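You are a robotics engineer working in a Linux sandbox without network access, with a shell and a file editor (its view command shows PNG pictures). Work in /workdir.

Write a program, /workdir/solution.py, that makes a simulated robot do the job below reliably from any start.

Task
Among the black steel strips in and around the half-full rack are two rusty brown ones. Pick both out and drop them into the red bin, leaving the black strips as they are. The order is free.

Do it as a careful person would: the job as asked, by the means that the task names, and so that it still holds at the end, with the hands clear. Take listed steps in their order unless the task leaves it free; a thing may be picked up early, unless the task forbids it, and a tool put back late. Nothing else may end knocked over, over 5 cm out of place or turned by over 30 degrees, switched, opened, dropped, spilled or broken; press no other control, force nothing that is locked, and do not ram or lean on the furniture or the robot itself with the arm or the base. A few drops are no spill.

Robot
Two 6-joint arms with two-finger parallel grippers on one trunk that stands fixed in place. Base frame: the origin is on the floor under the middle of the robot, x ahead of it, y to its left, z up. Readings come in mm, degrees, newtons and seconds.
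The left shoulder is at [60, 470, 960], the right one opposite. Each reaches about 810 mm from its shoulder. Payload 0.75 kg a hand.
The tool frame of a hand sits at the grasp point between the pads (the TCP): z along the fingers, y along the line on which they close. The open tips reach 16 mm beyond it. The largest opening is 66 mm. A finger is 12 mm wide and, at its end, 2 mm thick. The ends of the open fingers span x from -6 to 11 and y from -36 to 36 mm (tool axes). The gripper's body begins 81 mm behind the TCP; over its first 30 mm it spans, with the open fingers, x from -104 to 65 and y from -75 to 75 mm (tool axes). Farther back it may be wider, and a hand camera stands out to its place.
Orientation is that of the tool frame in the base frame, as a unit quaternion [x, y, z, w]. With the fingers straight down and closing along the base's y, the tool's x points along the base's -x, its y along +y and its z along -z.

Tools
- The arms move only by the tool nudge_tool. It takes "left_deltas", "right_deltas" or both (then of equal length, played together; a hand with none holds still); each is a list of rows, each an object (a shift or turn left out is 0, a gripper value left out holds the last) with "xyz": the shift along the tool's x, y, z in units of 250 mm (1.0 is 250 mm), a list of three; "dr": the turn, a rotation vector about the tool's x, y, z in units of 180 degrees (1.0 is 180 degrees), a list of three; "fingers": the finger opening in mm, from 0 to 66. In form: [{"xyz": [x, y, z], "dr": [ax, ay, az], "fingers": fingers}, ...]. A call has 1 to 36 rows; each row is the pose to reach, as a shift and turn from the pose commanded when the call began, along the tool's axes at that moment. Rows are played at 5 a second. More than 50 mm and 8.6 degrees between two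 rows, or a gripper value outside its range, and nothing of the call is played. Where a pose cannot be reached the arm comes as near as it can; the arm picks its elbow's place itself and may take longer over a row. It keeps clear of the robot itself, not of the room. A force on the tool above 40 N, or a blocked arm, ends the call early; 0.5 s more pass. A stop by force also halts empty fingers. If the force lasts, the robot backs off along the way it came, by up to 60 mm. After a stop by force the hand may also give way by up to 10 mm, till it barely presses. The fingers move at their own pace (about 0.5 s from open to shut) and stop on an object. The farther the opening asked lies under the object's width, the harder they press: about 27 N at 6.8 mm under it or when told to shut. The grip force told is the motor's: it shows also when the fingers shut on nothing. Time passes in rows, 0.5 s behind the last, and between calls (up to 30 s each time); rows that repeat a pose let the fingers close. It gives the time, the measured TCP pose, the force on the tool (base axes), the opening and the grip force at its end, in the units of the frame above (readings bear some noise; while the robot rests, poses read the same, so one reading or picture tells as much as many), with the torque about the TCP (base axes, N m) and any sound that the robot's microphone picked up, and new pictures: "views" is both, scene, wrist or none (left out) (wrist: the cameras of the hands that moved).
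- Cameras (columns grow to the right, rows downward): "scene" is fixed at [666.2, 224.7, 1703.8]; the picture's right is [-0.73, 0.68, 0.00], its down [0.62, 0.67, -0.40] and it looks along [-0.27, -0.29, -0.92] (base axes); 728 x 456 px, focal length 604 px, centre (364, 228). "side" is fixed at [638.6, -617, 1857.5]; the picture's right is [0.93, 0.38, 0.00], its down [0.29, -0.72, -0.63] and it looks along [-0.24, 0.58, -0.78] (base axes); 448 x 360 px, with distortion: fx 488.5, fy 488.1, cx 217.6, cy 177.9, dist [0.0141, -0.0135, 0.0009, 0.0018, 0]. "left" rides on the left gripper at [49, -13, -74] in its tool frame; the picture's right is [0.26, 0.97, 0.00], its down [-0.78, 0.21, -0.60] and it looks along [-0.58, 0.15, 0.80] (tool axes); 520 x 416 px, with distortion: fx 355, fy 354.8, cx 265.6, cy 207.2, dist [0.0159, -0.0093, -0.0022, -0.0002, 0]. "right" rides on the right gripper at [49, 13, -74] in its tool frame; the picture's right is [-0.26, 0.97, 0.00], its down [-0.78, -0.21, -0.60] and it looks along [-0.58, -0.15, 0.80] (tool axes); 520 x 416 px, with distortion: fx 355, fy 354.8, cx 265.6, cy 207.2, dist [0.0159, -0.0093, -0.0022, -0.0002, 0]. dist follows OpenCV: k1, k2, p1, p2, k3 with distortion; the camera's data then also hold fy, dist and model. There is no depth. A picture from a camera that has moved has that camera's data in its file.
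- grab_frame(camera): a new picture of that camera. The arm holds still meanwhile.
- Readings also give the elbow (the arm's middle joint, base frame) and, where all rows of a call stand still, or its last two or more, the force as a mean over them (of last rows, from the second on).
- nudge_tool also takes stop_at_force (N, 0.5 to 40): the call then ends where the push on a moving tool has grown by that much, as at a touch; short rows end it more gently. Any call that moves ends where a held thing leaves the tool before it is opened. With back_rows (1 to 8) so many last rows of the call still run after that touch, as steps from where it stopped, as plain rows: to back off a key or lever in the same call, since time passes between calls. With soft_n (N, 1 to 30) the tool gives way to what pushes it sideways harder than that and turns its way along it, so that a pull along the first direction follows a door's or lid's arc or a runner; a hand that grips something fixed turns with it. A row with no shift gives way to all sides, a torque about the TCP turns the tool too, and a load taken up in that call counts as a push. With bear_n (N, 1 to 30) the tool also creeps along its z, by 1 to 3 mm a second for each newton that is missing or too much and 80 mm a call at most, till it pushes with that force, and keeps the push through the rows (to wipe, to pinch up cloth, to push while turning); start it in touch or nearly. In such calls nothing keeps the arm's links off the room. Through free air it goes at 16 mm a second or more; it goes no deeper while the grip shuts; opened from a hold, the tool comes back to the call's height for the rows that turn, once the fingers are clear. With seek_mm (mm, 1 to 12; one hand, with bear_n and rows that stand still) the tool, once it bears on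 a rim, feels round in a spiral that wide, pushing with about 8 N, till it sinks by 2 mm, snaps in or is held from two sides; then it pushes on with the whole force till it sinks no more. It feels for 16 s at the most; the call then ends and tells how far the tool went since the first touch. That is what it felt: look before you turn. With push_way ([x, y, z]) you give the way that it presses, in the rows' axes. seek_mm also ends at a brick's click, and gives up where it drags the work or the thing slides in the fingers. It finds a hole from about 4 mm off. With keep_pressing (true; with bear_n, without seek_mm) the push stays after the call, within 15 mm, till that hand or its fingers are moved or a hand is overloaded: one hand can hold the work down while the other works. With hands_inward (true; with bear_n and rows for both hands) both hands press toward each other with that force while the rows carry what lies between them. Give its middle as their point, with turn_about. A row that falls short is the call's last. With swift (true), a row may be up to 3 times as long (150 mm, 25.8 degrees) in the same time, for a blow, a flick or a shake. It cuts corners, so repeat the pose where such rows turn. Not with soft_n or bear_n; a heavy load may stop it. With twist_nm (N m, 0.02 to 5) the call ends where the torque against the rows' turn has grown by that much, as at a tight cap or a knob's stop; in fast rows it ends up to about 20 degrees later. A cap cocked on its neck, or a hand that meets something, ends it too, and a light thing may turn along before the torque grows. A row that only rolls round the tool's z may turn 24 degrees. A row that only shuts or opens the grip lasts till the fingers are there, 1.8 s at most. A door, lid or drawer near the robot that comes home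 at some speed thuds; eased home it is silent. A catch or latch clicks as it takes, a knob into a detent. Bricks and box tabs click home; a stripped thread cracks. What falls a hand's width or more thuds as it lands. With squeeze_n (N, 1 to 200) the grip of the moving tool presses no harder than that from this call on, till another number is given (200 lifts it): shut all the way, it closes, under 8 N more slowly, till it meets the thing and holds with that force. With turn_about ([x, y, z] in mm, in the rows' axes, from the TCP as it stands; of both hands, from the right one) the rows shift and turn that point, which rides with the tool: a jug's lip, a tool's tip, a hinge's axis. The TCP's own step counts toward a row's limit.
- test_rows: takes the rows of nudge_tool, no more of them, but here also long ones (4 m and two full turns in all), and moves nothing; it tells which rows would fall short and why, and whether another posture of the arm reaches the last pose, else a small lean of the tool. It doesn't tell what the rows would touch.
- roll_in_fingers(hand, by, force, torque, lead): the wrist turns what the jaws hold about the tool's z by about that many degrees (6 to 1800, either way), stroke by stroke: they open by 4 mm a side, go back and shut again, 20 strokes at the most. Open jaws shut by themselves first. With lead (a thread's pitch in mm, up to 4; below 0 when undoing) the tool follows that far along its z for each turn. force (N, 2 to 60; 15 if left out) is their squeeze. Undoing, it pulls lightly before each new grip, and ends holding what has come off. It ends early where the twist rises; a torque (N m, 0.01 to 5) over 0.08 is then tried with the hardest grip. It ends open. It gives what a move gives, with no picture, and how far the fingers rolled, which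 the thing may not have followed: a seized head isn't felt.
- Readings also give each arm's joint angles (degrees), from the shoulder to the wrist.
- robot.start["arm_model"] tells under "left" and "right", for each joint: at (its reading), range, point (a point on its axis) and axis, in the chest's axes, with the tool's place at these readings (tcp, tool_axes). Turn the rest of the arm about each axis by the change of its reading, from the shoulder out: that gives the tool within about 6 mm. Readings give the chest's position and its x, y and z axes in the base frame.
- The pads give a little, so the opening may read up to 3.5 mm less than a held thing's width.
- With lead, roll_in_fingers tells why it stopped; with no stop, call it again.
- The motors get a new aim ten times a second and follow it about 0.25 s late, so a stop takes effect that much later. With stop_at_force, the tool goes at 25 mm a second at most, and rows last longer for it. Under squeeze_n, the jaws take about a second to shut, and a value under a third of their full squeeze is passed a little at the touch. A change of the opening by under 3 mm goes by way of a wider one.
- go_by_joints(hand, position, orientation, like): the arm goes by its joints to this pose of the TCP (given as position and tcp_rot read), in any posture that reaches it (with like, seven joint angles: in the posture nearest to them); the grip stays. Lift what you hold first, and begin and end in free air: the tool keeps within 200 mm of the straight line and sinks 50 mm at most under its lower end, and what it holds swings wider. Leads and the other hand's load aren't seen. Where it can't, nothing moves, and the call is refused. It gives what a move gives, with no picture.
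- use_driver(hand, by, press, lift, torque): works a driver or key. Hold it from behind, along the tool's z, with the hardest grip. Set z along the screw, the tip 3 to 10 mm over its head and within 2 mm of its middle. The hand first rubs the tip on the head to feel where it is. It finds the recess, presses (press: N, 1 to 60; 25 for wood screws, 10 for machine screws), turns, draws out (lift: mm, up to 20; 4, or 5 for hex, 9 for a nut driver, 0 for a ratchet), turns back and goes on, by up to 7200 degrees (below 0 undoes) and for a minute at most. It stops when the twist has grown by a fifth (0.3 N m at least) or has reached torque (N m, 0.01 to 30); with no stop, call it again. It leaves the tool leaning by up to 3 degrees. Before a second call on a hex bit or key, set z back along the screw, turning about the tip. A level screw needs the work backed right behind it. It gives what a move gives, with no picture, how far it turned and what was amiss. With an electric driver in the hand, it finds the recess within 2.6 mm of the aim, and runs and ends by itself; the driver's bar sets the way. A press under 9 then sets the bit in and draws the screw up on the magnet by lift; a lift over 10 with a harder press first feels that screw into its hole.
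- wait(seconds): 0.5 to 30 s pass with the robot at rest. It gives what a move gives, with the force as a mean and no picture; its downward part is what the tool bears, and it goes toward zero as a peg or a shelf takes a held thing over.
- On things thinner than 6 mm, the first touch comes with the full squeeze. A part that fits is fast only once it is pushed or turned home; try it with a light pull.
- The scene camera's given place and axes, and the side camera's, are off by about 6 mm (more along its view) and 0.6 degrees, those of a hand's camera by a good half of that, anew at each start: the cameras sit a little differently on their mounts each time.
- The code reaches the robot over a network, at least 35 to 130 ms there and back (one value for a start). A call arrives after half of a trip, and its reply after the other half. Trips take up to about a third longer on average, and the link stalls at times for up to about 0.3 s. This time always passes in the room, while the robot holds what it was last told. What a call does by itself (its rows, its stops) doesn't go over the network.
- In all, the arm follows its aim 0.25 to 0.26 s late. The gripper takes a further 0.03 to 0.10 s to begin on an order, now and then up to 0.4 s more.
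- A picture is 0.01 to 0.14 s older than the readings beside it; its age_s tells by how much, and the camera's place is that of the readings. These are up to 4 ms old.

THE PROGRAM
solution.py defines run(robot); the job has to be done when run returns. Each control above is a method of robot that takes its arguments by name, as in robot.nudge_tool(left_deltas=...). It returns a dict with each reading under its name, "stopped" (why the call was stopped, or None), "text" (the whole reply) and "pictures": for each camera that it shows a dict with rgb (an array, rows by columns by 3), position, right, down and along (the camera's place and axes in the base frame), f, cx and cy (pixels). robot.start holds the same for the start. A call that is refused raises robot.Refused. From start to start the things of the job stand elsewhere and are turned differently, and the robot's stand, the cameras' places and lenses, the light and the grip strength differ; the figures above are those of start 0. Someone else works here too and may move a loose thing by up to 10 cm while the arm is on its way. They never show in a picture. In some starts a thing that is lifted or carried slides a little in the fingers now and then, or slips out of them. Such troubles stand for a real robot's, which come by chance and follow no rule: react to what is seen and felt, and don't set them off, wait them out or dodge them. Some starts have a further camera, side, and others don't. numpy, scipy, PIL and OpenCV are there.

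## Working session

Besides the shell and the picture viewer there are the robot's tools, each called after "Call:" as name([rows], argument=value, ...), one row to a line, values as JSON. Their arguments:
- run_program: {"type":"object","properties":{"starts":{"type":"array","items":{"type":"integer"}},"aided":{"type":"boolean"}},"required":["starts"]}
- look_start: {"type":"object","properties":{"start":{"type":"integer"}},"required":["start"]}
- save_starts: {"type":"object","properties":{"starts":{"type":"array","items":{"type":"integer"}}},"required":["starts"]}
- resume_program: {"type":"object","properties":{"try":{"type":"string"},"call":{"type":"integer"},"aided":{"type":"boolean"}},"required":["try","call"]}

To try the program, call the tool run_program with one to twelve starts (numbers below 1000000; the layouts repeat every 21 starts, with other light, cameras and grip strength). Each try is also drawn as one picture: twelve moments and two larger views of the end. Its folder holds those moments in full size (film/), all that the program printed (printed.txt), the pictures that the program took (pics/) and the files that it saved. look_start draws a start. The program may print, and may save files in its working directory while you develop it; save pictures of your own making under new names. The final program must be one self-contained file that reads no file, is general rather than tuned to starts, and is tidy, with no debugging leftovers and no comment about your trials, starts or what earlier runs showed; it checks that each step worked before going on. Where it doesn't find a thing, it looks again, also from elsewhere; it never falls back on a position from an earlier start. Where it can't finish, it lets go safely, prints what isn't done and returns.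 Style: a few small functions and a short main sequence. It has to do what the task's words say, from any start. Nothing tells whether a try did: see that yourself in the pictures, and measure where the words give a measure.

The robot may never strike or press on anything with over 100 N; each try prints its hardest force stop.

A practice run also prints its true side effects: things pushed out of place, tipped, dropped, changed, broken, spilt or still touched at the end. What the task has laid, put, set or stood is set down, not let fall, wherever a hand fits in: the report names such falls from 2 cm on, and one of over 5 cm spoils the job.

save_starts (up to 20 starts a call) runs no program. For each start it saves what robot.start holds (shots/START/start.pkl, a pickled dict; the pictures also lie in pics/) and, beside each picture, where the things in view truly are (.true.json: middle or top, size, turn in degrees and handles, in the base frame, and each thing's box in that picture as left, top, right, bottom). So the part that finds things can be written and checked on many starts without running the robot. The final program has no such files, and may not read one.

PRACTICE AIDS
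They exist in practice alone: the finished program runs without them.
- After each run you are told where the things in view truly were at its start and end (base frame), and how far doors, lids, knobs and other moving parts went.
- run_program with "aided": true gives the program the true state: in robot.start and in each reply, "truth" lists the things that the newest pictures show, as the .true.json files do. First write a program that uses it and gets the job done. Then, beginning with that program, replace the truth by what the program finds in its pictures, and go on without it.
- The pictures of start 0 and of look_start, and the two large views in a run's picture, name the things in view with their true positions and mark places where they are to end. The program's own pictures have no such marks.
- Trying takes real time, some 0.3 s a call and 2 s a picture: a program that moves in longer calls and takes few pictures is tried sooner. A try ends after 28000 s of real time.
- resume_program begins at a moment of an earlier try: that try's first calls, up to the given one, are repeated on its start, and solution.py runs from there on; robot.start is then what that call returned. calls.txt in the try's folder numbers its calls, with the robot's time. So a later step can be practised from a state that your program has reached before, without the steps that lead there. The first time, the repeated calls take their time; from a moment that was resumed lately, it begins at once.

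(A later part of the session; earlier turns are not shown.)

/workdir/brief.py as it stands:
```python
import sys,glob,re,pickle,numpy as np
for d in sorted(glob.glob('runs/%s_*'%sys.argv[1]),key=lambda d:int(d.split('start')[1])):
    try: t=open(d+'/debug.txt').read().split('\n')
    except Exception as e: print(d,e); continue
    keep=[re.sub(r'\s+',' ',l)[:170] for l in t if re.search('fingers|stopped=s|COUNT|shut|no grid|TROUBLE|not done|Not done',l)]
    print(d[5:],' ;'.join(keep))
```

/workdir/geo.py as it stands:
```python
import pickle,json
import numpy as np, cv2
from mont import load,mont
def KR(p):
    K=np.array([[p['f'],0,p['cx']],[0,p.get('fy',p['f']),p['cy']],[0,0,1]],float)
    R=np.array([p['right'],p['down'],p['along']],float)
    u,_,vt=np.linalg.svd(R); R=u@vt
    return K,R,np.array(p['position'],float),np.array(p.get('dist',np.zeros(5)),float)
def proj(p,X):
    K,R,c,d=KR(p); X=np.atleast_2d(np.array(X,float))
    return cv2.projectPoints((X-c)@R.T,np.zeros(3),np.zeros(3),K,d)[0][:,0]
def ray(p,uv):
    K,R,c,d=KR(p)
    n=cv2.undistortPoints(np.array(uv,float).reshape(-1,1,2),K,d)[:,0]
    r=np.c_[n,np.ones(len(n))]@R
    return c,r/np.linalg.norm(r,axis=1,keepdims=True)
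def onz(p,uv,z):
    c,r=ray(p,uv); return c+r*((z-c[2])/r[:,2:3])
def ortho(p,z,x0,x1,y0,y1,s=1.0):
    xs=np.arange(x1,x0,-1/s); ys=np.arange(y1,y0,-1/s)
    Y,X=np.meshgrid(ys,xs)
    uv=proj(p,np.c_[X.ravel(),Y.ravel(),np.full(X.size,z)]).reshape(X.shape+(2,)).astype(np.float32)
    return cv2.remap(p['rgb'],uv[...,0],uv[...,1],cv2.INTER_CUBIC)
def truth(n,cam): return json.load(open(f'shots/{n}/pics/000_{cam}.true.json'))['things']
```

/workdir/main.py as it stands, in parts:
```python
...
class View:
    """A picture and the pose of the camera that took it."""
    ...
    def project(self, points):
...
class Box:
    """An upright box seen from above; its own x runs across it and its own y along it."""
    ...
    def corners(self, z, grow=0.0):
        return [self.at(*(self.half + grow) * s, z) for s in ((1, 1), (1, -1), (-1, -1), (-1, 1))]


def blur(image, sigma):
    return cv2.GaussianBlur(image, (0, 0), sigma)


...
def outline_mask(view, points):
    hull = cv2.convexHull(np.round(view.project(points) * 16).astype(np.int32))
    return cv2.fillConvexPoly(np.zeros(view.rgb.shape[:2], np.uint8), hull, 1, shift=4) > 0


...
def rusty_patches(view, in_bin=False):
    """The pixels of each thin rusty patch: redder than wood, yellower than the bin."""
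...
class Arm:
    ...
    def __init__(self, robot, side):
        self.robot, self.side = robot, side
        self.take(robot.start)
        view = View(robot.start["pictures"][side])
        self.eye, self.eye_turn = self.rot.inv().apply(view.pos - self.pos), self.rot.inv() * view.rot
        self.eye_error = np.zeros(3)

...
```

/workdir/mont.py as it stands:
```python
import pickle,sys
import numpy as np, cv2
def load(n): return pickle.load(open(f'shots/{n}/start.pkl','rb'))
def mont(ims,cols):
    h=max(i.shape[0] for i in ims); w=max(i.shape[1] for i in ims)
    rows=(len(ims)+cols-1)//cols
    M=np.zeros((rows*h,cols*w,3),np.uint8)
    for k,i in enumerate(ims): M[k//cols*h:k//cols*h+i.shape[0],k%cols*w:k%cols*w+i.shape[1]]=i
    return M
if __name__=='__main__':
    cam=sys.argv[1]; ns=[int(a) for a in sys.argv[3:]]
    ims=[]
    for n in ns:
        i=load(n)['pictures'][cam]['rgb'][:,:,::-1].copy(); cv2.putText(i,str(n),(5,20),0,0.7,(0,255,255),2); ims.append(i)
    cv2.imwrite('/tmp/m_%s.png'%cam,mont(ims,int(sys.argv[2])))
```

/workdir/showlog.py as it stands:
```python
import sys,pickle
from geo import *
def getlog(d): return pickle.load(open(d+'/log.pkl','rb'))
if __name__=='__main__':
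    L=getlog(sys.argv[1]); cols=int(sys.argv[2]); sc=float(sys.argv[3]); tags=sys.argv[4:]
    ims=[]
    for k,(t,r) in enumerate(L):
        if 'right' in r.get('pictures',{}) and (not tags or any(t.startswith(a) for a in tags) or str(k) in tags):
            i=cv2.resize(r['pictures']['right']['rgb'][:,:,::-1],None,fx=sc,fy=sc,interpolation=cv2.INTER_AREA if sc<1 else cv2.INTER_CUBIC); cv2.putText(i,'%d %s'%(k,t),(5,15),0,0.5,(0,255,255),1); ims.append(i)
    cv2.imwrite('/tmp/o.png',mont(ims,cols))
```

Call:
run_program(starts=[14,15,16,17,18,20,21,22,23,24], aided=true)

```text
start 14: the program ran to its end; ended at 91 s after 79 calls; force stops 0; side effects: none; picture: runs/011_start14/film.png
truly, at the start (base frame, mm): rusty strip middle [310.0, 82.0, 788.0], turned 67.0 degrees; reject bin middle [545.0, 85.0, 802.0], turned -161.0 degrees; rusty strip middle [313.0, -48.0, 788.0], turned 127.0 degrees; racked strip middle [275.0, 107.0, 788.0], turned -102.0 degrees; racked strip middle [280.0, 117.0, 788.0], turned 123.0 degrees; racked strip middle [276.0, 125.0, 788.0], turned -27.0 degrees; racked strip middle [274.0, 90.0, 788.0], turned -158.0 degrees; racked strip middle [280.0, 98.0, 788.0], turned -71.0 degrees; racked strip middle [284.0, 108.0, 788.0], turned -168.0 degrees; racked strip middle [286.0, 124.0, 788.0], turned -48.0 degrees; racked strip middle [280.0, 134.0, 788.0], turned -177.0 degrees; racked strip middle [284.0, 90.0, 788.0], turned -173.0 degrees; racked strip middle [290.0, 115.0, 788.0], turned -99.0 degrees; racked strip middle [279.0, 82.0, 788.0], turned -177.0 degrees; racked strip middle [291.0, 98.0, 788.0], turned -28.0 degrees; racked strip middle [276.0, 141.0, 788.0], turned -92.0 degrees
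truly, at the end (base frame, mm): rusty strip middle [504.0, 16.0, 790.0], turned 3.0 degrees; reject bin middle [545.0, 85.0, 802.0], turned -161.0 degrees; rusty strip middle [500.0, 53.0, 746.0], turned -73.0 degrees; racked strip middle [320.0, 134.0, 788.0], turned 133.0 degrees; racked strip middle [314.0, 125.0, 788.0], turned 178.0 degrees; racked strip middle [310.0, 133.0, 788.0], turned 24.0 degrees; racked strip middle [324.0, 124.0, 787.0], turned -29.0 degrees; racked strip middle [315.0, 143.0, 788.0], turned -47.0 degrees; racked strip middle [305.0, 126.0, 788.0], turned 96.0 degrees; racked strip middle [331.0, 134.0, 787.0], turned -93.0 degrees; racked strip middle [320.0, 117.0, 788.0], turned 137.0 degrees; racked strip middle [325.0, 143.0, 788.0], turned 100.0 degrees; racked strip middle [310.0, 117.0, 788.0], turned 122.0 degrees; racked strip middle [335.0, 125.0, 788.0], turned -80.0 degrees; racked strip middle [305.0, 142.0, 788.0], turned -18.0 degrees; racked strip middle [331.0, 117.0, 788.0], turned 74.0 degrees

start 15: the program ran to its end; ended at 80 s after 74 calls; force stops 0; side effects: none; picture: runs/011_start15/film.png
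truly, at the start (base frame, mm): rusty strip middle [310.0, 132.0, 788.0], turned 67.0 degrees; reject bin middle [565.0, 106.0, 802.0], turned -8.0 degrees; rusty strip middle [313.0, 2.0, 788.0], turned 127.0 degrees; racked strip middle [288.0, -42.0, 788.0], turned -80.0 degrees; racked strip middle [279.0, -41.0, 788.0], turned 42.0 degrees; racked strip middle [282.0, -32.0, 788.0], turned 164.0 degrees; racked strip middle [293.0, -32.0, 788.0], turned 92.0 degrees; racked strip middle [298.0, -41.0, 788.0], turned 109.0 degrees; racked strip middle [272.0, -32.0, 788.0], turned 154.0 degrees; racked strip middle [289.0, -24.0, 788.0], turned 20.0 degrees; racked strip middle [279.0, -25.0, 788.0], turned -34.0 degrees; racked strip middle [298.0, -25.0, 788.0], turned -125.0 degrees; racked strip middle [304.0, -33.0, 788.0], turned -1.0 degrees; racked strip middle [307.0, -41.0, 788.0], turned 143.0 degrees; racked strip middle [294.0, -16.0, 788.0], turned -79.0 degrees; racked strip middle [284.0, -15.0, 788.0], turned 33.0 degrees
truly, at the end (base frame, mm): rusty strip middle [539.0, 30.0, 748.0], turned 169.0 degrees; reject bin middle [565.0, 106.0, 802.0], turned -8.0 degrees; rusty strip middle [541.0, 62.0, 746.0], turned -117.0 degrees; plastic cup middle [700.0, -70.0, 776.0], turned -90.0 degrees; racked strip middle [379.0, 43.0, 788.0], turned -89.0 degrees; bottle cap middle [783.0, 87.0, 819.0], turned -120.0 degrees; racked strip middle [379.0, 61.0, 788.0], turned 80.0 degrees; racked strip middle [378.0, 26.0, 787.0], turned 22.0 degrees; racked strip middle [380.0, 78.0, 787.0], turned 124.0 degrees; racked strip middle [375.0, 71.0, 788.0], turned 64.0 degrees; racked strip middle [378.0, -7.0, 788.0], turned -71.0 degrees; racked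 strip middle [373.0, 19.0, 788.0], turned 158.0 degrees; racked strip middle [379.0, 97.0, 788.0], turned -40.0 degrees; rag middle [718.0, 106.0, 757.0], its own corners [[747.0, 71.0, 753.0], [688.0, 79.0, 747.0], [686.0, 53.0, 749.0], [713.0, 32.0, 743.0]], 22% lying open; racked strip middle [374.0, 89.0, 787.0], turned -20.0 degrees; racked strip middle [368.0, 27.0, 788.0], turned 177.0 degrees

start 16: the program ran to its end; ended at 47 s after 43 calls; force stops 0; side effects: none; picture: runs/011_start16/film.png
truly, at the start (base frame, mm): rusty strip middle [310.0, 30.0, 788.0], turned 74.0 degrees; reject bin middle [544.0, -28.0, 802.0], turned 16.0 degrees; rusty strip middle [314.0, -99.0, 788.0], turned 131.0 degrees; racked strip middle [380.0, 99.0, 788.0], turned 80.0 degrees; racked strip middle [370.0, 99.0, 788.0], turned 35.0 degrees; racked strip middle [375.0, 91.0, 788.0], turned 32.0 degrees; racked strip middle [380.0, 82.0, 788.0], turned -162.0 degrees; racked strip middle [360.0, 100.0, 788.0], turned 11.0 degrees; racked strip middle [365.0, 91.0, 788.0], turned 1.0 degrees; racked strip middle [370.0, 82.0, 788.0], turned -110.0 degrees; racked strip middle [376.0, 73.0, 788.0], turned -60.0 degrees; racked strip middle [352.0, 100.0, 788.0], turned -23.0 degrees; racked strip middle [355.0, 91.0, 788.0], turned -114.0 degrees; racked strip middle [380.0, 64.0, 788.0], turned 82.0 degrees; racked strip middle [360.0, 82.0, 788.0], turned -103.0 degrees; racked strip middle [364.0, 74.0, 787.0], turned 27.0 degrees
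truly, at the end (base frame, mm): rusty strip middle [524.0, -35.0, 745.0], turned -150.0 degrees; reject bin middle [544.0, -28.0, 802.0], turned 16.0 degrees; rusty strip middle [314.0, -99.0, 788.0], turned 132.0 degrees; racked strip middle [335.0, 108.0, 787.0], turned 51.0 degrees; racked strip middle [345.0, 108.0, 787.0], turned 33.0 degrees; racked strip middle [340.0, 117.0, 788.0], turned -159.0 degrees; racked strip middle [342.0, 100.0, 788.0], turned 143.0 degrees; racked strip middle [331.0, 117.0, 787.0], turned 149.0 degrees; racked strip middle [332.0, 100.0, 788.0], turned -26.0 degrees; racked strip middle [325.0, 109.0, 788.0], turned 12.0 degrees; racked strip middle [351.0, 118.0, 788.0], turned -111.0 degrees; racked strip middle [352.0, 100.0, 788.0], turned -23.0 degrees; racked strip middle [336.0, 125.0, 788.0], turned -118.0 degrees; racked strip middle [356.0, 108.0, 788.0], turned 133.0 degrees; racked strip middle [347.0, 126.0, 788.0], turned 144.0 degrees; racked strip middle [335.0, 91.0, 787.0], turned 59.0 degrees

start 17: the program ran to its end; ended at 43 s after 36 calls; force stops 0; side effects: none; picture: runs/011_start17/film.png
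truly, at the start (base frame, mm): rusty strip middle [310.0, 82.0, 788.0], turned 67.0 degrees; reject bin middle [546.0, 100.0, 802.0], turned 168.0 degrees; rusty strip middle [313.0, -48.0, 788.0], turned 127.0 degrees; racked strip middle [284.0, -47.0, 788.0], turned 33.0 degrees; racked strip middle [279.0, -57.0, 788.0], turned -40.0 degrees; racked strip middle [274.0, -47.0, 788.0], turned 91.0 degrees; racked strip middle [278.0, -39.0, 788.0], turned -174.0 degrees; racked strip middle [284.0, -65.0, 788.0], turned 33.0 degrees; racked strip middle [272.0, -66.0, 788.0], turned -166.0 degrees; racked strip middle [283.0, -31.0, 788.0], turned -132.0 degrees; racked strip middle [294.0, -66.0, 788.0], turned -79.0 degrees; racked strip middle [273.0, -30.0, 788.0], turned 121.0 degrees; racked strip middle [289.0, -74.0, 788.0], turned 20.0 degrees; racked strip middle [279.0, -75.0, 788.0], turned -34.0 degrees; racked strip middle [294.0, -30.0, 787.0], turned 167.0 degrees; racked strip middle [289.0, -23.0, 788.0], turned -81.0 degrees
truly, at the end (base frame, mm): rusty strip middle [310.0, 82.0, 788.0], turned 66.0 degrees; reject bin middle [546.0, 100.0, 802.0], turned 168.0 degrees; rusty strip middle [504.0, 66.0, 746.0], turned -155.0 degrees; racked strip middle [379.0, 47.0, 788.0], turned -45.0 degrees; racked strip middle [380.0, 28.0, 787.0], turned 99.0 degrees; racked strip middle [379.0, 64.0, 788.0], turned 175.0 degrees; racked strip middle [379.0, 81.0, 787.0], turned -30.0 degrees; racked strip middle [374.0, 54.0, 788.0], turned -109.0 degrees; racked strip middle [380.0, 99.0, 788.0], turned -101.0 degrees; racked strip middle [374.0, 39.0, 787.0], turned -12.0 degrees; racked strip middle [374.0, 71.0, 788.0], turned -112.0 degrees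; racked strip middle [374.0, 89.0, 787.0], turned 88.0 degrees; racked strip middle [369.0, 47.0, 788.0], turned 133.0 degrees; racked strip middle [370.0, 28.0, 788.0], turned -70.0 degrees; racked strip middle [369.0, 64.0, 788.0], turned 167.0 degrees; racked strip middle [381.0, 116.0, 788.0], turned 79.0 degrees

start 18: the program ran to its end; ended at 75 s after 69 calls; force stops 0; side effects: none; picture: runs/011_start18/film.png
truly, at the start (base frame, mm): rusty strip middle [310.0, 132.0, 788.0], turned 67.0 degrees; reject bin middle [539.0, 67.0, 802.0], turned 161.0 degrees; rusty strip middle [313.0, 2.0, 788.0], turned 127.0 degrees; racked strip middle [288.0, -42.0, 788.0], turned -80.0 degrees; racked strip middle [279.0, -41.0, 788.0], turned 42.0 degrees; racked strip middle [298.0, -41.0, 788.0], turned 109.0 degrees; racked strip middle [282.0, -32.0, 788.0], turned 164.0 degrees; racked strip middle [272.0, -32.0, 788.0], turned 154.0 degrees; racked strip middle [293.0, -32.0, 788.0], turned 92.0 degrees; racked strip middle [307.0, -41.0, 788.0], turned 143.0 degrees; racked strip middle [304.0, -33.0, 788.0], turned -1.0 degrees; racked strip middle [279.0, -25.0, 788.0], turned -34.0 degrees; racked strip middle [289.0, -24.0, 788.0], turned 20.0 degrees; racked strip middle [298.0, -25.0, 788.0], turned -125.0 degrees; racked strip middle [319.0, -42.0, 788.0], turned 11.0 degrees; racked strip middle [314.0, -34.0, 788.0], turned -40.0 degrees
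truly, at the end (base frame, mm): rusty strip middle [508.0, 4.0, 745.0], turned -124.0 degrees; reject bin middle [539.0, 67.0, 802.0], turned 161.0 degrees; rusty strip middle [526.0, 44.0, 745.0], turned -119.0 degrees; racked strip middle [379.0, 43.0, 788.0], turned -90.0 degrees; racked strip middle [378.0, 27.0, 787.0], turned 23.0 degrees; racked strip middle [379.0, 63.0, 788.0], turned 80.0 degrees; racked strip middle [378.0, 10.0, 788.0], turned 153.0 degrees; racked strip middle [374.0, 37.0, 788.0], turned 83.0 degrees; racked strip middle [378.0, -7.0, 788.0], turned -61.0 degrees; racked strip middle [373.0, 19.0, 788.0], turned 158.0 degrees; racked strip middle [373.0, 54.0, 788.0], turned 128.0 degrees; racked strip middle [374.0, 2.0, 788.0], turned 93.0 degrees; racked strip middle [368.0, 27.0, 788.0], turned 177.0 degrees; racked strip middle [363.0, 36.0, 788.0], turned -17.0 degrees; racked strip middle [363.0, 18.0, 788.0], turned -118.0 degrees; racked strip middle [369.0, -24.0, 788.0], turned 69.0 degrees

start 20: the program ran to its end; ended at 80 s after 69 calls; force stops 0; side effects: none; picture: runs/011_start20/film.png
truly, at the start (base frame, mm): rusty strip middle [360.0, 32.0, 788.0], turned 67.0 degrees; reject bin middle [620.0, -38.0, 802.0], turned 1.0 degrees; rusty strip middle [363.0, -98.0, 788.0], turned 127.0 degrees; racked strip middle [326.0, 75.0, 788.0], turned -27.0 degrees; racked strip middle [325.0, 57.0, 788.0], turned -102.0 degrees; racked strip middle [326.0, 91.0, 788.0], turned -92.0 degrees; racked strip middle [330.0, 67.0, 788.0], turned 123.0 degrees; racked strip middle [330.0, 84.0, 788.0], turned -177.0 degrees; racked strip middle [324.0, 40.0, 788.0], turned -158.0 degrees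; racked strip middle [330.0, 48.0, 788.0], turned -71.0 degrees; racked strip middle [334.0, 58.0, 788.0], turned -168.0 degrees; racked strip middle [336.0, 74.0, 788.0], turned -48.0 degrees; racked strip middle [330.0, 100.0, 788.0], turned -131.0 degrees; racked strip middle [335.0, 92.0, 788.0], turned -174.0 degrees; racked strip middle [340.0, 65.0, 788.0], turned -99.0 degrees; racked strip middle [340.0, 85.0, 788.0], turned 121.0 degrees
truly, at the end (base frame, mm): rusty strip middle [577.0, -113.0, 746.0], turned -58.0 degrees; reject bin middle [620.0, -38.0, 802.0], turned 1.0 degrees; rusty strip middle [585.0, -110.0, 746.0], turned 121.0 degrees; plastic cup middle [750.0, -170.0, 776.0], turned -90.0 degrees; bottle cap middle [833.0, -13.0, 819.0], turned -120.0 degrees; racked strip middle [429.0, -57.0, 788.0], turned -89.0 degrees; racked strip middle [428.0, -73.0, 787.0], turned 23.0 degrees; racked strip middle [428.0, -90.0, 788.0], turned 153.0 degrees; racked strip middle [429.0, -37.0, 788.0], turned 80.0 degrees; rag middle [768.0, 6.0, 757.0], its own corners [[797.0, -29.0, 753.0], [738.0, -21.0, 747.0], [736.0, -47.0, 749.0], [763.0, -68.0, 743.0]], 22% lying open; racked strip middle [428.0, -107.0, 788.0], turned -72.0 degrees; racked strip middle [424.0, -63.0, 788.0], turned 82.0 degrees; racked strip middle [430.0, -22.0, 787.0], turned 103.0 degrees; racked strip middle [423.0, -46.0, 788.0], turned 128.0 degrees; racked strip middle [423.0, -98.0, 788.0], turned 93.0 degrees; racked strip middle [425.0, -29.0, 788.0], turned 63.0 degrees

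start 21: the program ran to its end; ended at 91 s after 78 calls; force stops 0; side effects: none; picture: runs/011_start21/film.png
truly, at the start (base frame, mm): rusty strip middle [360.0, 82.0, 788.0], turned 67.0 degrees; reject bin middle [606.0, 101.0, 802.0], turned -8.0 degrees; rusty strip middle [363.0, -48.0, 788.0], turned 127.0 degrees; racked strip middle [387.0, 194.0, 788.0], turned 47.0 degrees; racked strip middle [355.0, 177.0, 788.0], turned 175.0 degrees; racked strip middle [381.0, 184.0, 788.0], turned -91.0 degrees; racked strip middle [365.0, 176.0, 788.0], turned -166.0 degrees; racked strip middle [401.0, 203.0, 788.0], turned 121.0 degrees; racked strip middle [396.0, 195.0, 788.0], turned 114.0 degrees; racked strip middle [375.0, 177.0, 788.0], turned 178.0 degrees; racked strip middle [390.0, 185.0, 788.0], turned 176.0 degrees; racked strip middle [352.0, 169.0, 788.0], turned 22.0 degrees; racked strip middle [361.0, 169.0, 788.0], turned 64.0 degrees; racked strip middle [386.0, 176.0, 788.0], turned -118.0 degrees; racked strip middle [406.0, 194.0, 788.0], turned 108.0 degrees; racked strip middle [372.0, 168.0, 788.0], turned 21.0 degrees
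truly, at the end (base frame, mm): rusty strip middle [606.0, 16.0, 745.0], turned 179.0 degrees; reject bin middle [606.0, 101.0, 802.0], turned -8.0 degrees; rusty strip middle [625.0, 59.0, 746.0], turned -124.0 degrees; racked strip middle [430.0, 28.0, 787.0], turned -18.0 degrees; racked strip middle [429.0, 47.0, 787.0], turned -40.0 degrees; racked strip middle [429.0, 63.0, 788.0], turned 175.0 degrees; racked strip middle [424.0, 38.0, 787.0], turned -18.0 degrees; racked strip middle [425.0, 56.0, 788.0], turned -104.0 degrees; racked strip middle [424.0, 19.0, 788.0], turned 70.0 degrees; racked strip middle [429.0, 81.0, 787.0], turned -16.0 degrees; racked strip middle [425.0, 73.0, 788.0], turned -104.0 degrees; racked strip middle [419.0, 30.0, 788.0], turned -80.0 degrees; racked strip middle [419.0, 47.0, 788.0], turned 133.0 degrees; racked strip middle [430.0, 99.0, 787.0], turned -94.0 degrees; racked strip middle [419.0, 64.0, 788.0], turned 167.0 degrees; racked strip middle [424.0, 89.0, 787.0], turned -23.0 degrees

start 22: the program ran to its end; ended at 81 s after 70 calls; force stops 0; side effects: none; picture: runs/011_start22/film.png
truly, at the start (base frame, mm): rusty strip middle [310.0, 82.0, 788.0], turned 67.0 degrees; reject bin middle [518.0, -16.0, 802.0], turned 175.0 degrees; rusty strip middle [313.0, -48.0, 788.0], turned 127.0 degrees; racked strip middle [279.0, -91.0, 788.0], turned 42.0 degrees; racked strip middle [272.0, -82.0, 788.0], turned 154.0 degrees; racked strip middle [288.0, -92.0, 788.0], turned -80.0 degrees; racked strip middle [282.0, -82.0, 788.0], turned 164.0 degrees; racked strip middle [279.0, -75.0, 788.0], turned -34.0 degrees; racked strip middle [293.0, -82.0, 788.0], turned 92.0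 degrees; racked strip middle [272.0, -66.0, 788.0], turned -166.0 degrees; racked strip middle [298.0, -91.0, 788.0], turned 109.0 degrees; racked strip middle [289.0, -74.0, 788.0], turned 20.0 degrees; racked strip middle [284.0, -65.0, 788.0], turned 33.0 degrees; racked strip middle [298.0, -75.0, 788.0], turned -125.0 degrees; racked strip middle [304.0, -83.0, 788.0], turned -1.0 degrees; racked strip middle [307.0, -91.0, 788.0], turned 143.0 degrees
truly, at the end (base frame, mm): rusty strip middle [488.0, -61.0, 745.0], turned -130.0 degrees; reject bin middle [518.0, -16.0, 802.0], turned 175.0 degrees; rusty strip middle [484.0, -52.0, 746.0], turned -128.0 degrees; racked strip middle [379.0, -7.0, 788.0], turned -90.0 degrees; racked strip middle [378.0, -23.0, 787.0], turned 25.0 degrees; racked strip middle [378.0, -40.0, 788.0], turned 153.0 degrees; racked strip middle [379.0, 13.0, 788.0], turned 79.0 degrees; racked strip middle [374.0, -13.0, 788.0], turned 82.0 degrees; racked strip middle [378.0, -57.0, 788.0], turned -75.0 degrees; racked strip middle [380.0, 28.0, 787.0], turned 91.0 degrees; racked strip middle [373.0, -31.0, 788.0], turned 158.0 degrees; racked strip middle [373.0, 4.0, 788.0], turned 128.0 degrees; racked strip middle [373.0, -48.0, 788.0], turned 93.0 degrees; racked strip middle [375.0, 21.0, 788.0], turned 64.0 degrees; racked strip middle [377.0, -75.0, 788.0], turned 15.0 degrees; racked strip middle [369.0, -5.0, 788.0], turned 82.0 degrees

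start 23: the program ran to its end; ended at 44 s after 37 calls; force stops 0; side effects: none; picture: runs/011_start23/film.png
truly, at the start (base frame, mm): rusty strip middle [310.0, 82.0, 788.0], turned 67.0 degrees; reject bin middle [523.0, 86.0, 802.0], turned 2.0 degrees; rusty strip middle [313.0, -48.0, 788.0], turned 127.0 degrees; racked strip middle [329.0, -93.0, 788.0], turned -54.0 degrees; racked strip middle [338.0, -91.0, 788.0], turned 125.0 degrees; racked strip middle [319.0, -92.0, 788.0], turned 11.0 degrees; racked strip middle [349.0, -92.0, 788.0], turned 13.0 degrees; racked strip middle [334.0, -83.0, 788.0], turned 16.0 degrees; racked strip middle [358.0, -91.0, 788.0], turned 73.0 degrees; racked strip middle [307.0, -91.0, 788.0], turned 143.0 degrees; racked strip middle [322.0, -83.0, 788.0], turned -165.0 degrees; racked strip middle [344.0, -83.0, 788.0], turned 8.0 degrees; racked strip middle [314.0, -84.0, 788.0], turned -40.0 degrees; racked strip middle [354.0, -84.0, 788.0], turned -5.0 degrees; racked strip middle [368.0, -91.0, 788.0], turned 95.0 degrees; racked strip middle [298.0, -91.0, 788.0], turned 109.0 degrees
truly, at the end (base frame, mm): rusty strip middle [310.0, 81.0, 788.0], turned 70.0 degrees; reject bin middle [523.0, 86.0, 802.0], turned 2.0 degrees; rusty strip middle [490.0, 8.0, 745.0], turned 51.0 degrees; racked strip middle [379.0, 47.0, 788.0], turned -47.0 degrees; racked strip middle [379.0, 64.0, 788.0], turned 175.0 degrees; racked strip middle [380.0, 28.0, 787.0], turned -25.0 degrees; racked strip middle [379.0, 81.0, 787.0], turned -43.0 degrees; racked strip middle [375.0, 56.0, 788.0], turned -104.0 degrees; racked strip middle [375.0, 73.0, 788.0], turned -104.0 degrees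; racked strip middle [379.0, 11.0, 788.0], turned 80.0 degrees; racked strip middle [380.0, 99.0, 788.0], turned -98.0 degrees; racked strip middle [374.0, 39.0, 787.0], turned -27.0 degrees; racked strip middle [374.0, 19.0, 788.0], turned 69.0 degrees; racked strip middle [374.0, 89.0, 787.0], turned -25.0 degrees; racked strip middle [379.0, -5.0, 787.0], turned -93.0 degrees; racked strip middle [369.0, 47.0, 788.0], turned 133.0 degrees

start 24: the program ran to its end; ended at 77 s after 69 calls; force stops 0; side effects: none; picture: runs/011_start24/film.png
truly, at the start (base frame, mm): rusty strip middle [310.0, 31.0, 787.0], turned -22.0 degrees; reject bin middle [518.0, -32.0, 802.0], turned -7.0 degrees; rusty strip middle [314.0, -99.0, 787.0], turned 169.0 degrees; racked strip middle [324.0, -133.0, 787.0], turned -93.0 degrees; racked strip middle [317.0, -142.0, 787.0], turned 13.0 degrees; racked strip middle [328.0, -141.0, 787.0], turned -145.0 degrees; racked strip middle [312.0, -134.0, 787.0], turned -129.0 degrees; racked strip middle [332.0, -133.0, 787.0], turned -17.0 degrees; racked strip middle [329.0, -125.0, 787.0], turned -11.0 degrees; racked strip middle [309.0, -142.0, 787.0], turned -155.0 degrees; racked strip middle [338.0, -143.0, 787.0], turned 165.0 degrees; racked strip middle [302.0, -133.0, 787.0], turned 3.0 degrees; racked strip middle [342.0, -133.0, 787.0], turned -4.0 degrees; racked strip middle [339.0, -124.0, 787.0], turned -60.0 degrees; racked strip middle [299.0, -143.0, 787.0], turned 43.0 degrees; racked strip middle [299.0, -123.0, 787.0], turned -153.0 degrees
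truly, at the end (base frame, mm): rusty strip middle [488.0, -54.0, 745.0], turned -123.0 degrees; reject bin middle [518.0, -32.0, 802.0], turned -7.0 degrees; rusty strip middle [479.0, -100.0, 745.0], turned -122.0 degrees; racked strip middle [379.0, -40.0, 787.0], turned 67.0 degrees; racked strip middle [380.0, -55.0, 788.0], turned -32.0 degrees; racked strip middle [378.0, -22.0, 788.0], turned -180.0 degrees; racked strip middle [379.0, -3.0, 787.0], turned -10.0 degrees; racked strip middle [381.0, 14.0, 787.0], turned 89.0 degrees; racked strip middle [376.0, -11.0, 788.0], turned 1.0 degrees; racked strip middle [375.0, -30.0, 787.0], turned -20.0 degrees; racked strip middle [374.0, -48.0, 788.0], turned 137.0 degrees; racked strip middle [378.0, -73.0, 787.0], turned -29.0 degrees; racked strip middle [375.0, 6.0, 788.0], turned -58.0 degrees; racked strip middle [374.0, -66.0, 787.0], turned -25.0 degrees; racked strip middle [380.0, -91.0, 787.0], turned -173.0 degrees; racked strip middle [369.0, -38.0, 787.0], turned 49.0 degrees
```

```bash
cd /workdir && python3 brief.py 011
```

```text
011_start14 [6] fingers [-4.5 1. 2.6] [-0.2 -0.8 0.2 0.8] ;[20] shut [-0.6 1.8 -0.5] 3.1 ;[38] COUNT 1 ;[53] shut [-0. -0.5 0.8] 1.2 ;[72] COUNT 1 ;[79] TROUBLE none seen
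011_start15 [6] fingers [-5.7 -1.2 6.5] [-0. -0.1 0. 0.1] ;[23] shut [-1.4 0.7 2. ] 3.1 ;[40] COUNT 1 ;[57] shut [-0.1 0. -2.5] 1.1 ;[74] COUNT 2
011_start16 [5] fingers [-0.1 -0.5 3.7] [-0.4 -1.6 0.4 1.5] ;[20] shut [ 0.5 -0.6 1.3] 1.1 ;[36] COUNT 1 ;[43] TROUBLE none seen
011_start17 [6] fingers [-1.7 -2.1 -2.4] [ 0. 0. -0. -0.] ;[20] shut [-2.1 1.4 0.3] 3.3 ;[36] COUNT 2
011_start18 [6] fingers [ 1.7 4.1 -5.6] [-0.2 -0.7 0.2 0.7] ;[20] shut [-2.1 1.4 0.6] 1.1 ;[37] COUNT 1 ;[52] shut [ 0.5 0.4 -1.7] 1.1 ;[69] COUNT 2
011_start20 [6] fingers [-2.8 2.8 -4. ] [-0.2 -0.7 0.2 0.6] ;[20] shut [-1.6 1.6 1.1] 3.1 ;[37] COUNT 1 ;[51] shut [0.6 0.7 0.2] 1.1 ;[69] COUNT 2
011_start21 [5] fingers [-5.4 3.2 0.7] [-0.2 -0.8 0.2 0.8] ;[19] shut [-0.8 0.3 0.5] 3.2 ;[43] COUNT 1 ;[59] shut [-0. 0.9 0.9] 1.0 ;[78] COUNT 2
011_start22 [6] fingers [-2.9 -1.3 3.5] [-0.1 -0.6 0.1 0.6] ;[20] shut [-2.5 0.8 -0.5] 3.2 ;[38] COUNT 1 ;[53] shut [-0.9 1.3 2. ] 1.0 ;[70] COUNT 2
011_start23 [6] fingers [-0. -0.3 -0.3] [-0.2 -0.7 0.2 0.7] ;[20] shut [-1.4 -0.5 0.3] 3.2 ;[37] COUNT 2
011_start24 [6] fingers [-1.2 0.4 1.7] [-0.2 -0.8 0.2 0.8] ;[20] shut [0.7 0.2 0.6] 3.4 ;[36] COUNT 1 ;[50] shut [-0.9 -0.6 -0.9] 1.2 ;[69] COUNT 2
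```

```bash
cd /workdir && cat > t_ov.py <<'E'
from main import *
from geo import mont
from showlog import getlog
import sys
SC=float(sys.argv[1]); cols=int(sys.argv[2]); ims=[]
for a in sys.argv[3:]:
    d,ks=a.split(':'); L=getlog('runs/'+d)
    for k,(t,r) in enumerate(L):
        if 'right' in r.get('pictures',{}) and (str(k) in ks.split(',') or t in ks.split(',')):
            p=r['pictures']['right']; v=View(p); i=np.uint8(255*(p['rgb'][:,:,::-1]/255.)**0.8).copy()
            for inb,col in ((False,(255,255,0)),(True,(0,255,0))):
                for q in rusty_patches(v,inb):
                    m=np.zeros(i.shape[:2],np.uint8); m[q[:,1],q[:,0]]=1; m=cv2.dilate(m,np.ones((5,5),np.uint8))
                    cv2.drawContours(i,cv2.findContours(m,cv2.RETR_LIST,cv2.CHAIN_APPROX_NONE)[0],-1,col,1)
            cv2.putText(i,'%s %d'%(d[9:],k),(5,25),0,0.8,(0,255,255),2); ims.append(cv2.resize(i,None,fx=SC,fy=SC,interpolation=cv2.INTER_AREA))
cv2.imwrite('/tmp/o.png',mont(ims,cols))
E
grep survey runs/011_start16/debug.txt; python3 t_ov.py 1 3 011_start17:36 011_start23:37 011_start14:72 011_start16:8,39,41
```

```text
[8] survey [[302.0, 38.0, 830.0]]
[39] survey []
[41] survey []
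[43] survey []
```

View /tmp/o.png

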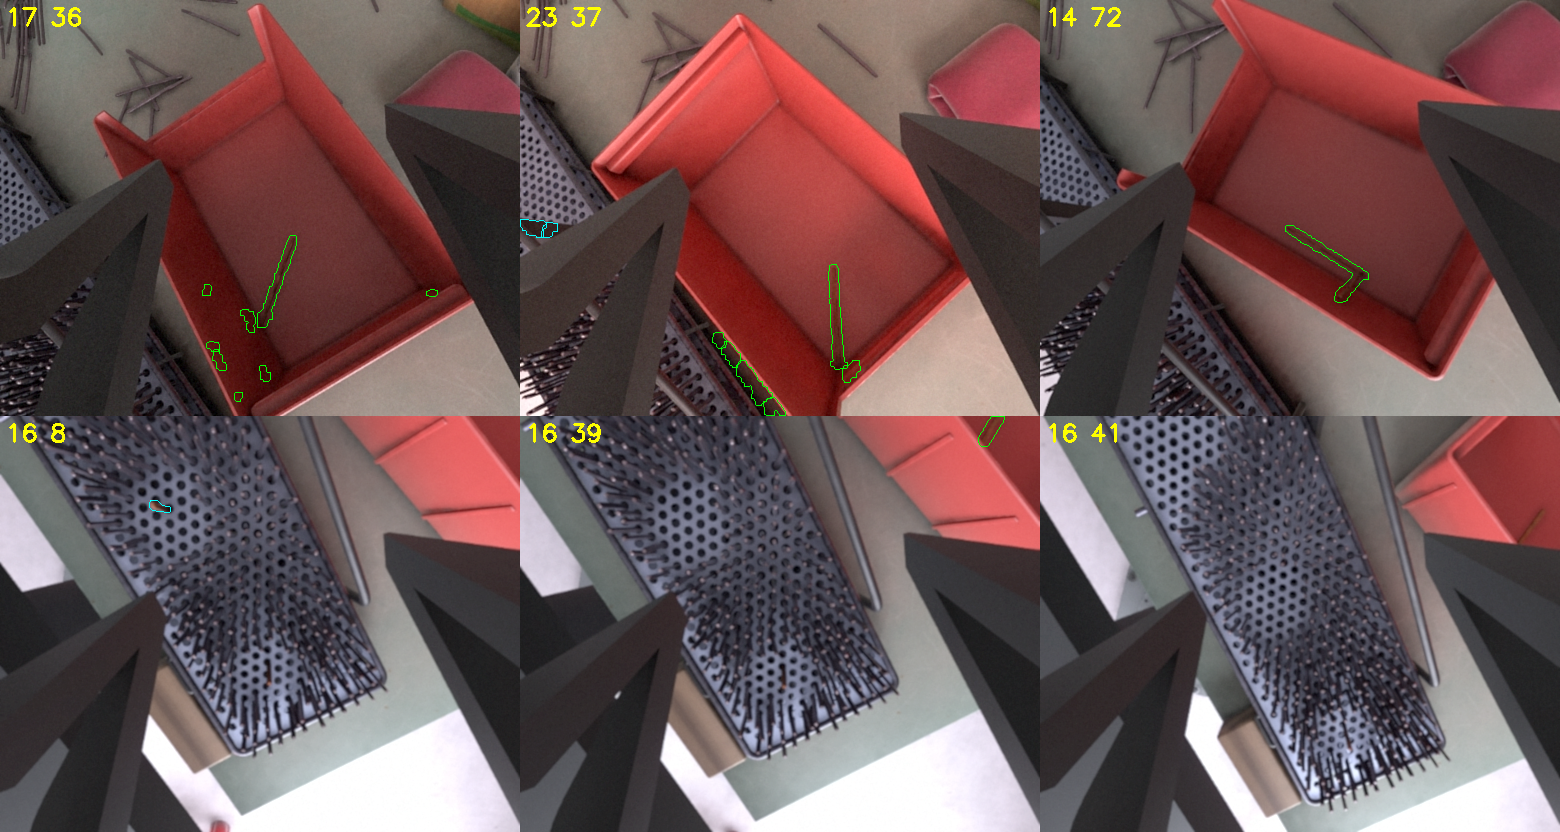

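```bash
cd /workdir && python3 - <<'E'
from showlog import *
from main import *
import glob,pickle
L=getlog('runs/011_start16'); print([x for x in L[8][1]['truth'] if x['name']=='rusty strip'])
D=[]
for d in sorted(glob.glob('runs/00[679]_*')+glob.glob('runs/011_*')):
    L=getlog(d); w=66
    for k,(t,r) in enumerate(L):
        w=r.get('right_width',w)
        if 'right' in r.get('pictures',{}) and k>0 and r.get('truth') is not None:
            D.append(dict(run=d[5:],k=k,tag=t,w=w,pic=r['pictures']['right'],truth=[x for x in r['truth'] if x['name'] in('rusty strip','reject bin')]))
pickle.dump(D,open('/tmp/D.pkl','wb')); print(len(D))
seen=set()
for e in D:
    s=e['run'].split('_')[1]
    if e['tag']=='survey' and s not in seen:
        seen.add(s); rgb=e['pic']['rgb'].astype(np.float32)
        f=np.r_[rgb[330:400,20:90].reshape(-1,3),rgb[200:300,490:515].reshape(-1,3)]
        m=np.median(f,0); n=np.median(np.abs((rgb-blur(rgb,1.5))[200:300,490:515]),axis=(0,1))*1.48
        print(s,m,np.round(m/m[1],2),np.round(n,1),np.round(np.median(rgb[150:300,200:330].reshape(-1,3),0)))
E
```

```text
[{'name': 'rusty strip', 'centre': [310.0, 30.0, 787.0], 'size': [85.0, 4.0, 2.0], 'yaw': 77.0, 'tilt': 90, 'foot_top_z': [745.0, 830.0]}, {'name': 'rusty strip', 'centre': [314.0, -99.0, 788.0], 'size': [85.0, 4.0, 2.0], 'yaw': 132.0, 'tilt': 90, 'foot_top_z': [745.0, 830.0]}]
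391
start11 [23. 21. 20.] [1.1  1.   0.95] [0.7 0.7 0.7] [57. 53. 61.]
start3 [26. 27. 29.] [0.96 1.   1.07] [1.9 1.9 1.9] [60. 61. 75.]
start4 [23. 22. 21.] [1.05 1.   0.95] [1.2 1.2 1.2] [65. 63. 70.]
start1 [24. 22. 23.] [1.09 1.   1.05] [0.8 0.8 0.7] [62. 58. 68.]
start2 [21. 22. 22.] [0.95 1.   1.  ] [0.9 0.9 0.9] [55. 57. 67.]
start5 [24. 22. 21.] [1.09 1.   0.95] [0.8 0.8 0.8] [76. 71. 77.]
start6 [29. 27. 27.] [1.07 1.   1.  ] [0.8 0.9 0.8] [73. 70. 81.]
start10 [19. 17. 16.] [1.12 1.   0.94] [1.6 1.5 1.5] [37. 34. 41.]
start12 [21. 20. 19.] [1.05 1.   0.95] [1.1 1.2 1.2] [46. 45. 53.]
start13 [14. 15. 15.] [0.93 1.   1.  ] [0.9 0.8 0.9] [40. 41. 50.]
start7 [22. 21. 21.] [1.05 1.   1.  ] [1.7 1.8 1.9] [61. 60. 68.]
start8 [29. 26. 27.] [1.12 1.   1.04] [1.2 1.2 1.2] [51. 48. 56.]
start9 [19. 17. 16.] [1.12 1.   0.94] [1.5 1.4 1.4] [45. 43. 48.]
start14 [27. 25. 25.] [1.08 1.   1.  ] [1.2 1.2 1.2] [69. 67. 74.]
start15 [20. 20. 20.] [1. 1. 1.] [1.1 1.  1.1] [47. 48. 56.]
start16 [27. 26. 27.] [1.04 1.   1.04] [1. 1. 1.] [48. 47. 58.]
start17 [24. 22. 22.] [1.09 1.   1.  ] [1.8 1.8 1.8] [55. 52. 60.]
start18 [21. 19. 19.] [1.11 1.   1.  ] [1.1 1.  1.1] [44. 41. 49.]
start20 [21. 20. 21.] [1.05 1.   1.05] [0.7 0.6 0.6] [50. 49. 59.]
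start21 [20. 17. 16.] [1.18 1.   0.94] [1.4 1.3 1.3] [46. 42. 49.]
start22 [22. 20. 20.] [1.1 1.  1. ] [0.7 0.6 0.7] [47. 44. 54.]
start23 [31. 25. 24.] [1.24 1.   0.96] [1.8 1.8 1.8] [58. 49. 55.]
start24 [25. 24. 24.] [1.04 1.   1.  ] [1.3 1.3 1.4] [50. 49. 59.]
```

```bash
cd /workdir && cat > t_det.py <<'E'
from main import *
import pickle
from geo import mont
D=pickle.load(open('/tmp/D.pkl','rb'))
def maps(view):
    rgb = blur(view.rgb, 0.8)
    red, green, blue = cv2.split(rgb)
    light = (red + green + blue) / 3 + 10
    rust = np.minimum(red - green, 3 * (green - blue)) / light
    return rust, (red-blue)/light, rgb
rows=[]; ims=[]
for e in D:
    if e['tag'] not in('survey','locate') or e['w']<30: continue
    v=View(e['pic']); rust,rb,rgb=maps(v)
    st=[t for t in e['truth'] if t['name']=='rusty strip' and t['centre'][2]>780 and t['centre'][0]<400]
    if not st: continue
    c=np.array(st[0]['centre']); A=c if c[1]>20 else c+[-3,130,0]
    tv=v
    rackm=outline_mask(v,Box(A[0]+8,A[1]-20,0,np.array([40,135])).corners(810))
    near=np.zeros(rust.shape,bool); res=[]
    def top(m,mask): 
        x=np.sort(m[mask])[::-1]; return round(float(x[2]),2) if len(x)>3 else None
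    for t in st:
        p=v.project(np.array([[*t['centre'][:2],z] for z in (790,830)]))
        m=np.zeros(rust.shape,np.uint8); cv2.line(m,tuple(np.int32(p[0])),tuple(np.int32(p[1])),1,90); m=m>0; near|=m
        if (p[1]>[150,20]).all() and (p[1]<[380,396]).all(): res.append((round(v.pos[2]-830),top(rust,m&rackm),top(rb,m&rackm)))
    print(e['run'][4:],e['k'],e['tag'],res,'false',top(rust,rackm&~near),top(rb,rackm&~near))
E
python3 t_det.py | grep survey
```

```text
start11 8 survey [(220, 0.58, 0.79), (220, 0.53, 0.71)] false -0.13 0.18
start11 16 survey [(246, 0.5, 0.68), (246, 0.38, 0.6)] false -0.13 0.17
start3 7 survey [(222, 0.43, 0.59)] false -0.23 0.04
start3 38 survey [(241, 0.48, 0.66)] false -0.25 0.03
start4 8 survey [(220, 0.6, 0.85), (220, 0.62, 0.87)] false -0.1 0.2
start4 39 survey [(244, 0.58, 0.8), (244, 0.56, 0.81)] false -0.11 0.28
start1 8 survey [(214, 0.55, 0.76), (214, 0.51, 0.83)] false -0.17 0.23
start1 40 survey [(237, 0.46, 0.68)] false -0.16 0.1
start11 8 survey [(219, 0.59, 0.81), (219, 0.51, 0.69)] false -0.1 0.27
start11 40 survey [(244, 0.55, 0.75)] false -0.14 0.23
start2 8 survey [(222, 0.51, 0.72), (222, 0.46, 0.64)] false -0.19 0.14
start2 39 survey [(246, 0.46, 0.65)] false -0.18 0.09
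start4 8 survey [(221, 0.59, 0.83), (221, 0.71, 0.96)] false -0.1 0.2
start4 39 survey [(244, 0.57, 0.81)] false -0.08 0.25
start5 8 survey [(218, 0.63, 0.85), (218, 0.7, 0.95)] false -0.06 0.22
start5 16 survey [(247, 0.55, 0.76), (247, 0.53, 0.76)] false -0.11 0.2
start6 8 survey [(216, 0.6, 0.81), (216, 0.58, 0.84)] false -0.12 0.16
start6 41 survey [(243, 0.55, 0.76)] false -0.13 0.16
start10 9 survey [(213, 0.68, 0.93), (213, 0.61, 0.89)] false -0.1 0.28
start10 43 survey [(239, 0.63, 0.86)] false -0.07 0.25
start12 9 survey [(214, 0.66, 0.91), (214, 0.59, 0.83)] false -0.11 0.18
start12 43 survey [(232, 0.61, 0.87)] false -0.1 0.22
start13 9 survey [(219, 0.52, 0.74), (219, 0.41, 0.64)] false -0.2 0.12
start13 43 survey [(241, 0.56, 0.77)] false -0.23 0.05
start4 9 survey [(215, 0.67, 0.93), (215, 0.59, 0.81)] false 0.06 0.26
start4 44 survey [(236, 0.7, 0.95)] false 0.04 0.21
start5 9 survey [(215, 0.73, 1.02), (215, 0.73, 1.01)] false -0.02 0.25
start5 44 survey [(216, 0.73, 1.01)] false -0.03 0.32
start7 8 survey [(212, 0.59, 0.8), (212, 0.52, 0.77)] false -0.15 0.15
start7 41 survey [(238, 0.51, 0.69)] false -0.16 0.12
start8 15 survey [(215, 0.64, 0.87), (215, 0.57, 0.81)] false -0.05 0.18
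start8 49 survey [(233, 0.56, 0.78)] false -0.2 0.13
start9 8 survey [(218, 0.61, 0.85), (218, 0.58, 0.84)] false -0.03 0.25
start9 41 survey [(234, 0.63, 0.85)] false -0.05 0.2
start14 9 survey [(217, 0.6, 0.81), (217, 0.53, 0.81)] false -0.16 0.16
start14 41 survey [(236, 0.58, 0.8)] false -0.15 0.18
start15 9 survey [(212, 0.62, 0.9), (212, 0.62, 0.85)] false -0.15 0.13
start15 43 survey [(239, 0.59, 0.82)] false -0.17 0.19
start16 8 survey [(219, 0.6, 0.8), (219, 0.2, 0.48)] false -0.21 0.08
start16 39 survey [(226, 0.14, 0.44)] false -0.22 0.08
start16 41 survey [(250, -0.25, 0.13)] false 0.04 0.24
start16 43 survey [] false 0.02 0.26
start17 9 survey [(219, 0.6, 0.83), (219, 0.67, 0.9)] false -0.09 0.19
start18 9 survey [(215, 0.64, 0.89), (215, 0.51, 0.76)] false -0.13 0.18
start18 40 survey [(235, 0.62, 0.83)] false -0.14 0.19
start20 9 survey [(216, 0.61, 0.84), (216, 0.46, 0.72)] false -0.1 0.13
start20 40 survey [(239, 0.52, 0.72)] false -0.18 0.14
start21 8 survey [(214, 0.65, 0.89), (214, 0.53, 0.75)] false -0.1 0.28
start21 46 survey [(237, 0.58, 0.79)] false -0.1 0.22
start22 9 survey [(215, 0.43, 0.84)] false -0.05 0.16
start22 41 survey [(230, 0.56, 0.8)] false -0.19 0.19
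start23 9 survey [(216, 0.81, 1.1), (216, 0.56, 0.91)] false 0.03 0.38
start24 9 survey [(218, 0.62, 0.84), (218, 0.46, 0.74)] false -0.1 0.12
start24 39 survey [(234, 0.58, 0.84)] false -0.18 0.12
```

```bash
cd /workdir && cat > t_slide.py <<'E'
from main import *
from showlog import getlog
import glob,sys
for d in sorted(sum((glob.glob('runs/%s_*'%a) for a in sys.argv[1:]),[])):
    L=getlog(d); cur=[]; out=[]
    for k,(t,r) in enumerate(L):
        if 'right_position' not in r: continue
        if r['right_width']<5 and r.get('truth'):
            R=Rotation.from_quat(r['right_tcp_rot']); P=np.array(r['right_position'])
            q=[R.inv().apply(np.array(x['centre'])-P) for x in r['truth'] if x['name']=='rusty strip']
            q=[x for x in q if np.linalg.norm(x)<70]
            if q: cur.append(q[0])
        elif r['right_width']>5 and cur: 
            cur=np.array(cur); out.append(np.round(cur[-1]-cur[0]).tolist()); cur=[]
    print(d[5:],out,end=' | ')
E
python3 t_slide.py 007 009 011
```

```text
007_start1 [[-3.0, 1.0, -1.0], [-4.0, 1.0, -2.0]] | 007_start11 [[2.0, 18.0, -4.0], [4.0, 16.0, -2.0]] | 007_start2 [[2.0, -3.0, 0.0], [2.0, 1.0, 2.0]] | 007_start4 [[1.0, -3.0, 2.0], [-0.0, 2.0, 4.0]] | 007_start5 [] | 007_start6 [[-3.0, -6.0, 0.0], [-1.0, -3.0, -0.0]] | 009_start10 [[1.0, -2.0, 2.0], [2.0, -2.0, 2.0]] | 009_start12 [[-1.0, -5.0, -1.0], [-1.0, -4.0, -2.0]] | 009_start13 [[-0.0, -3.0, 1.0], [1.0, -1.0, 1.0]] | 009_start4 [[1.0, -3.0, 1.0], [1.0, -3.0, 2.0]] | 009_start5 [[0.0, -1.0, -2.0], [2.0, -1.0, -4.0]] | 009_start7 [[-0.0, -3.0, 6.0], [1.0, -5.0, 4.0]] | 009_start8 [[1.0, -2.0, 1.0], [1.0, -2.0, 1.0]] | 009_start9 [[-0.0, 2.0, -3.0], [-2.0, 3.0, -1.0]] | 011_start14 [[3.0, 5.0, -3.0], [4.0, 5.0, -1.0]] | 011_start15 [[3.0, 5.0, 0.0], [2.0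, 5.0, 2.0]] | 011_start16 [[1.0, -4.0, 0.0]] | 011_start17 [[0.0, 1.0, -1.0]] | 011_start18 [[0.0, -1.0, -0.0], [-1.0, 0.0, -0.0]] | 011_start20 [[-0.0, -1.0, -1.0], [-1.0, -1.0, 0.0]] | 011_start21 [[3.0, -3.0, 1.0], [1.0, -2.0, 0.0]] | 011_start22 [[-2.0, 1.0, -2.0], [-4.0, 2.0, -3.0]] | 011_start23 [[3.0, 0.0, 1.0]] | 011_start24 [[2.0, 2.0, -2.0], [1.0, 3.0, -1.0]] | 
```

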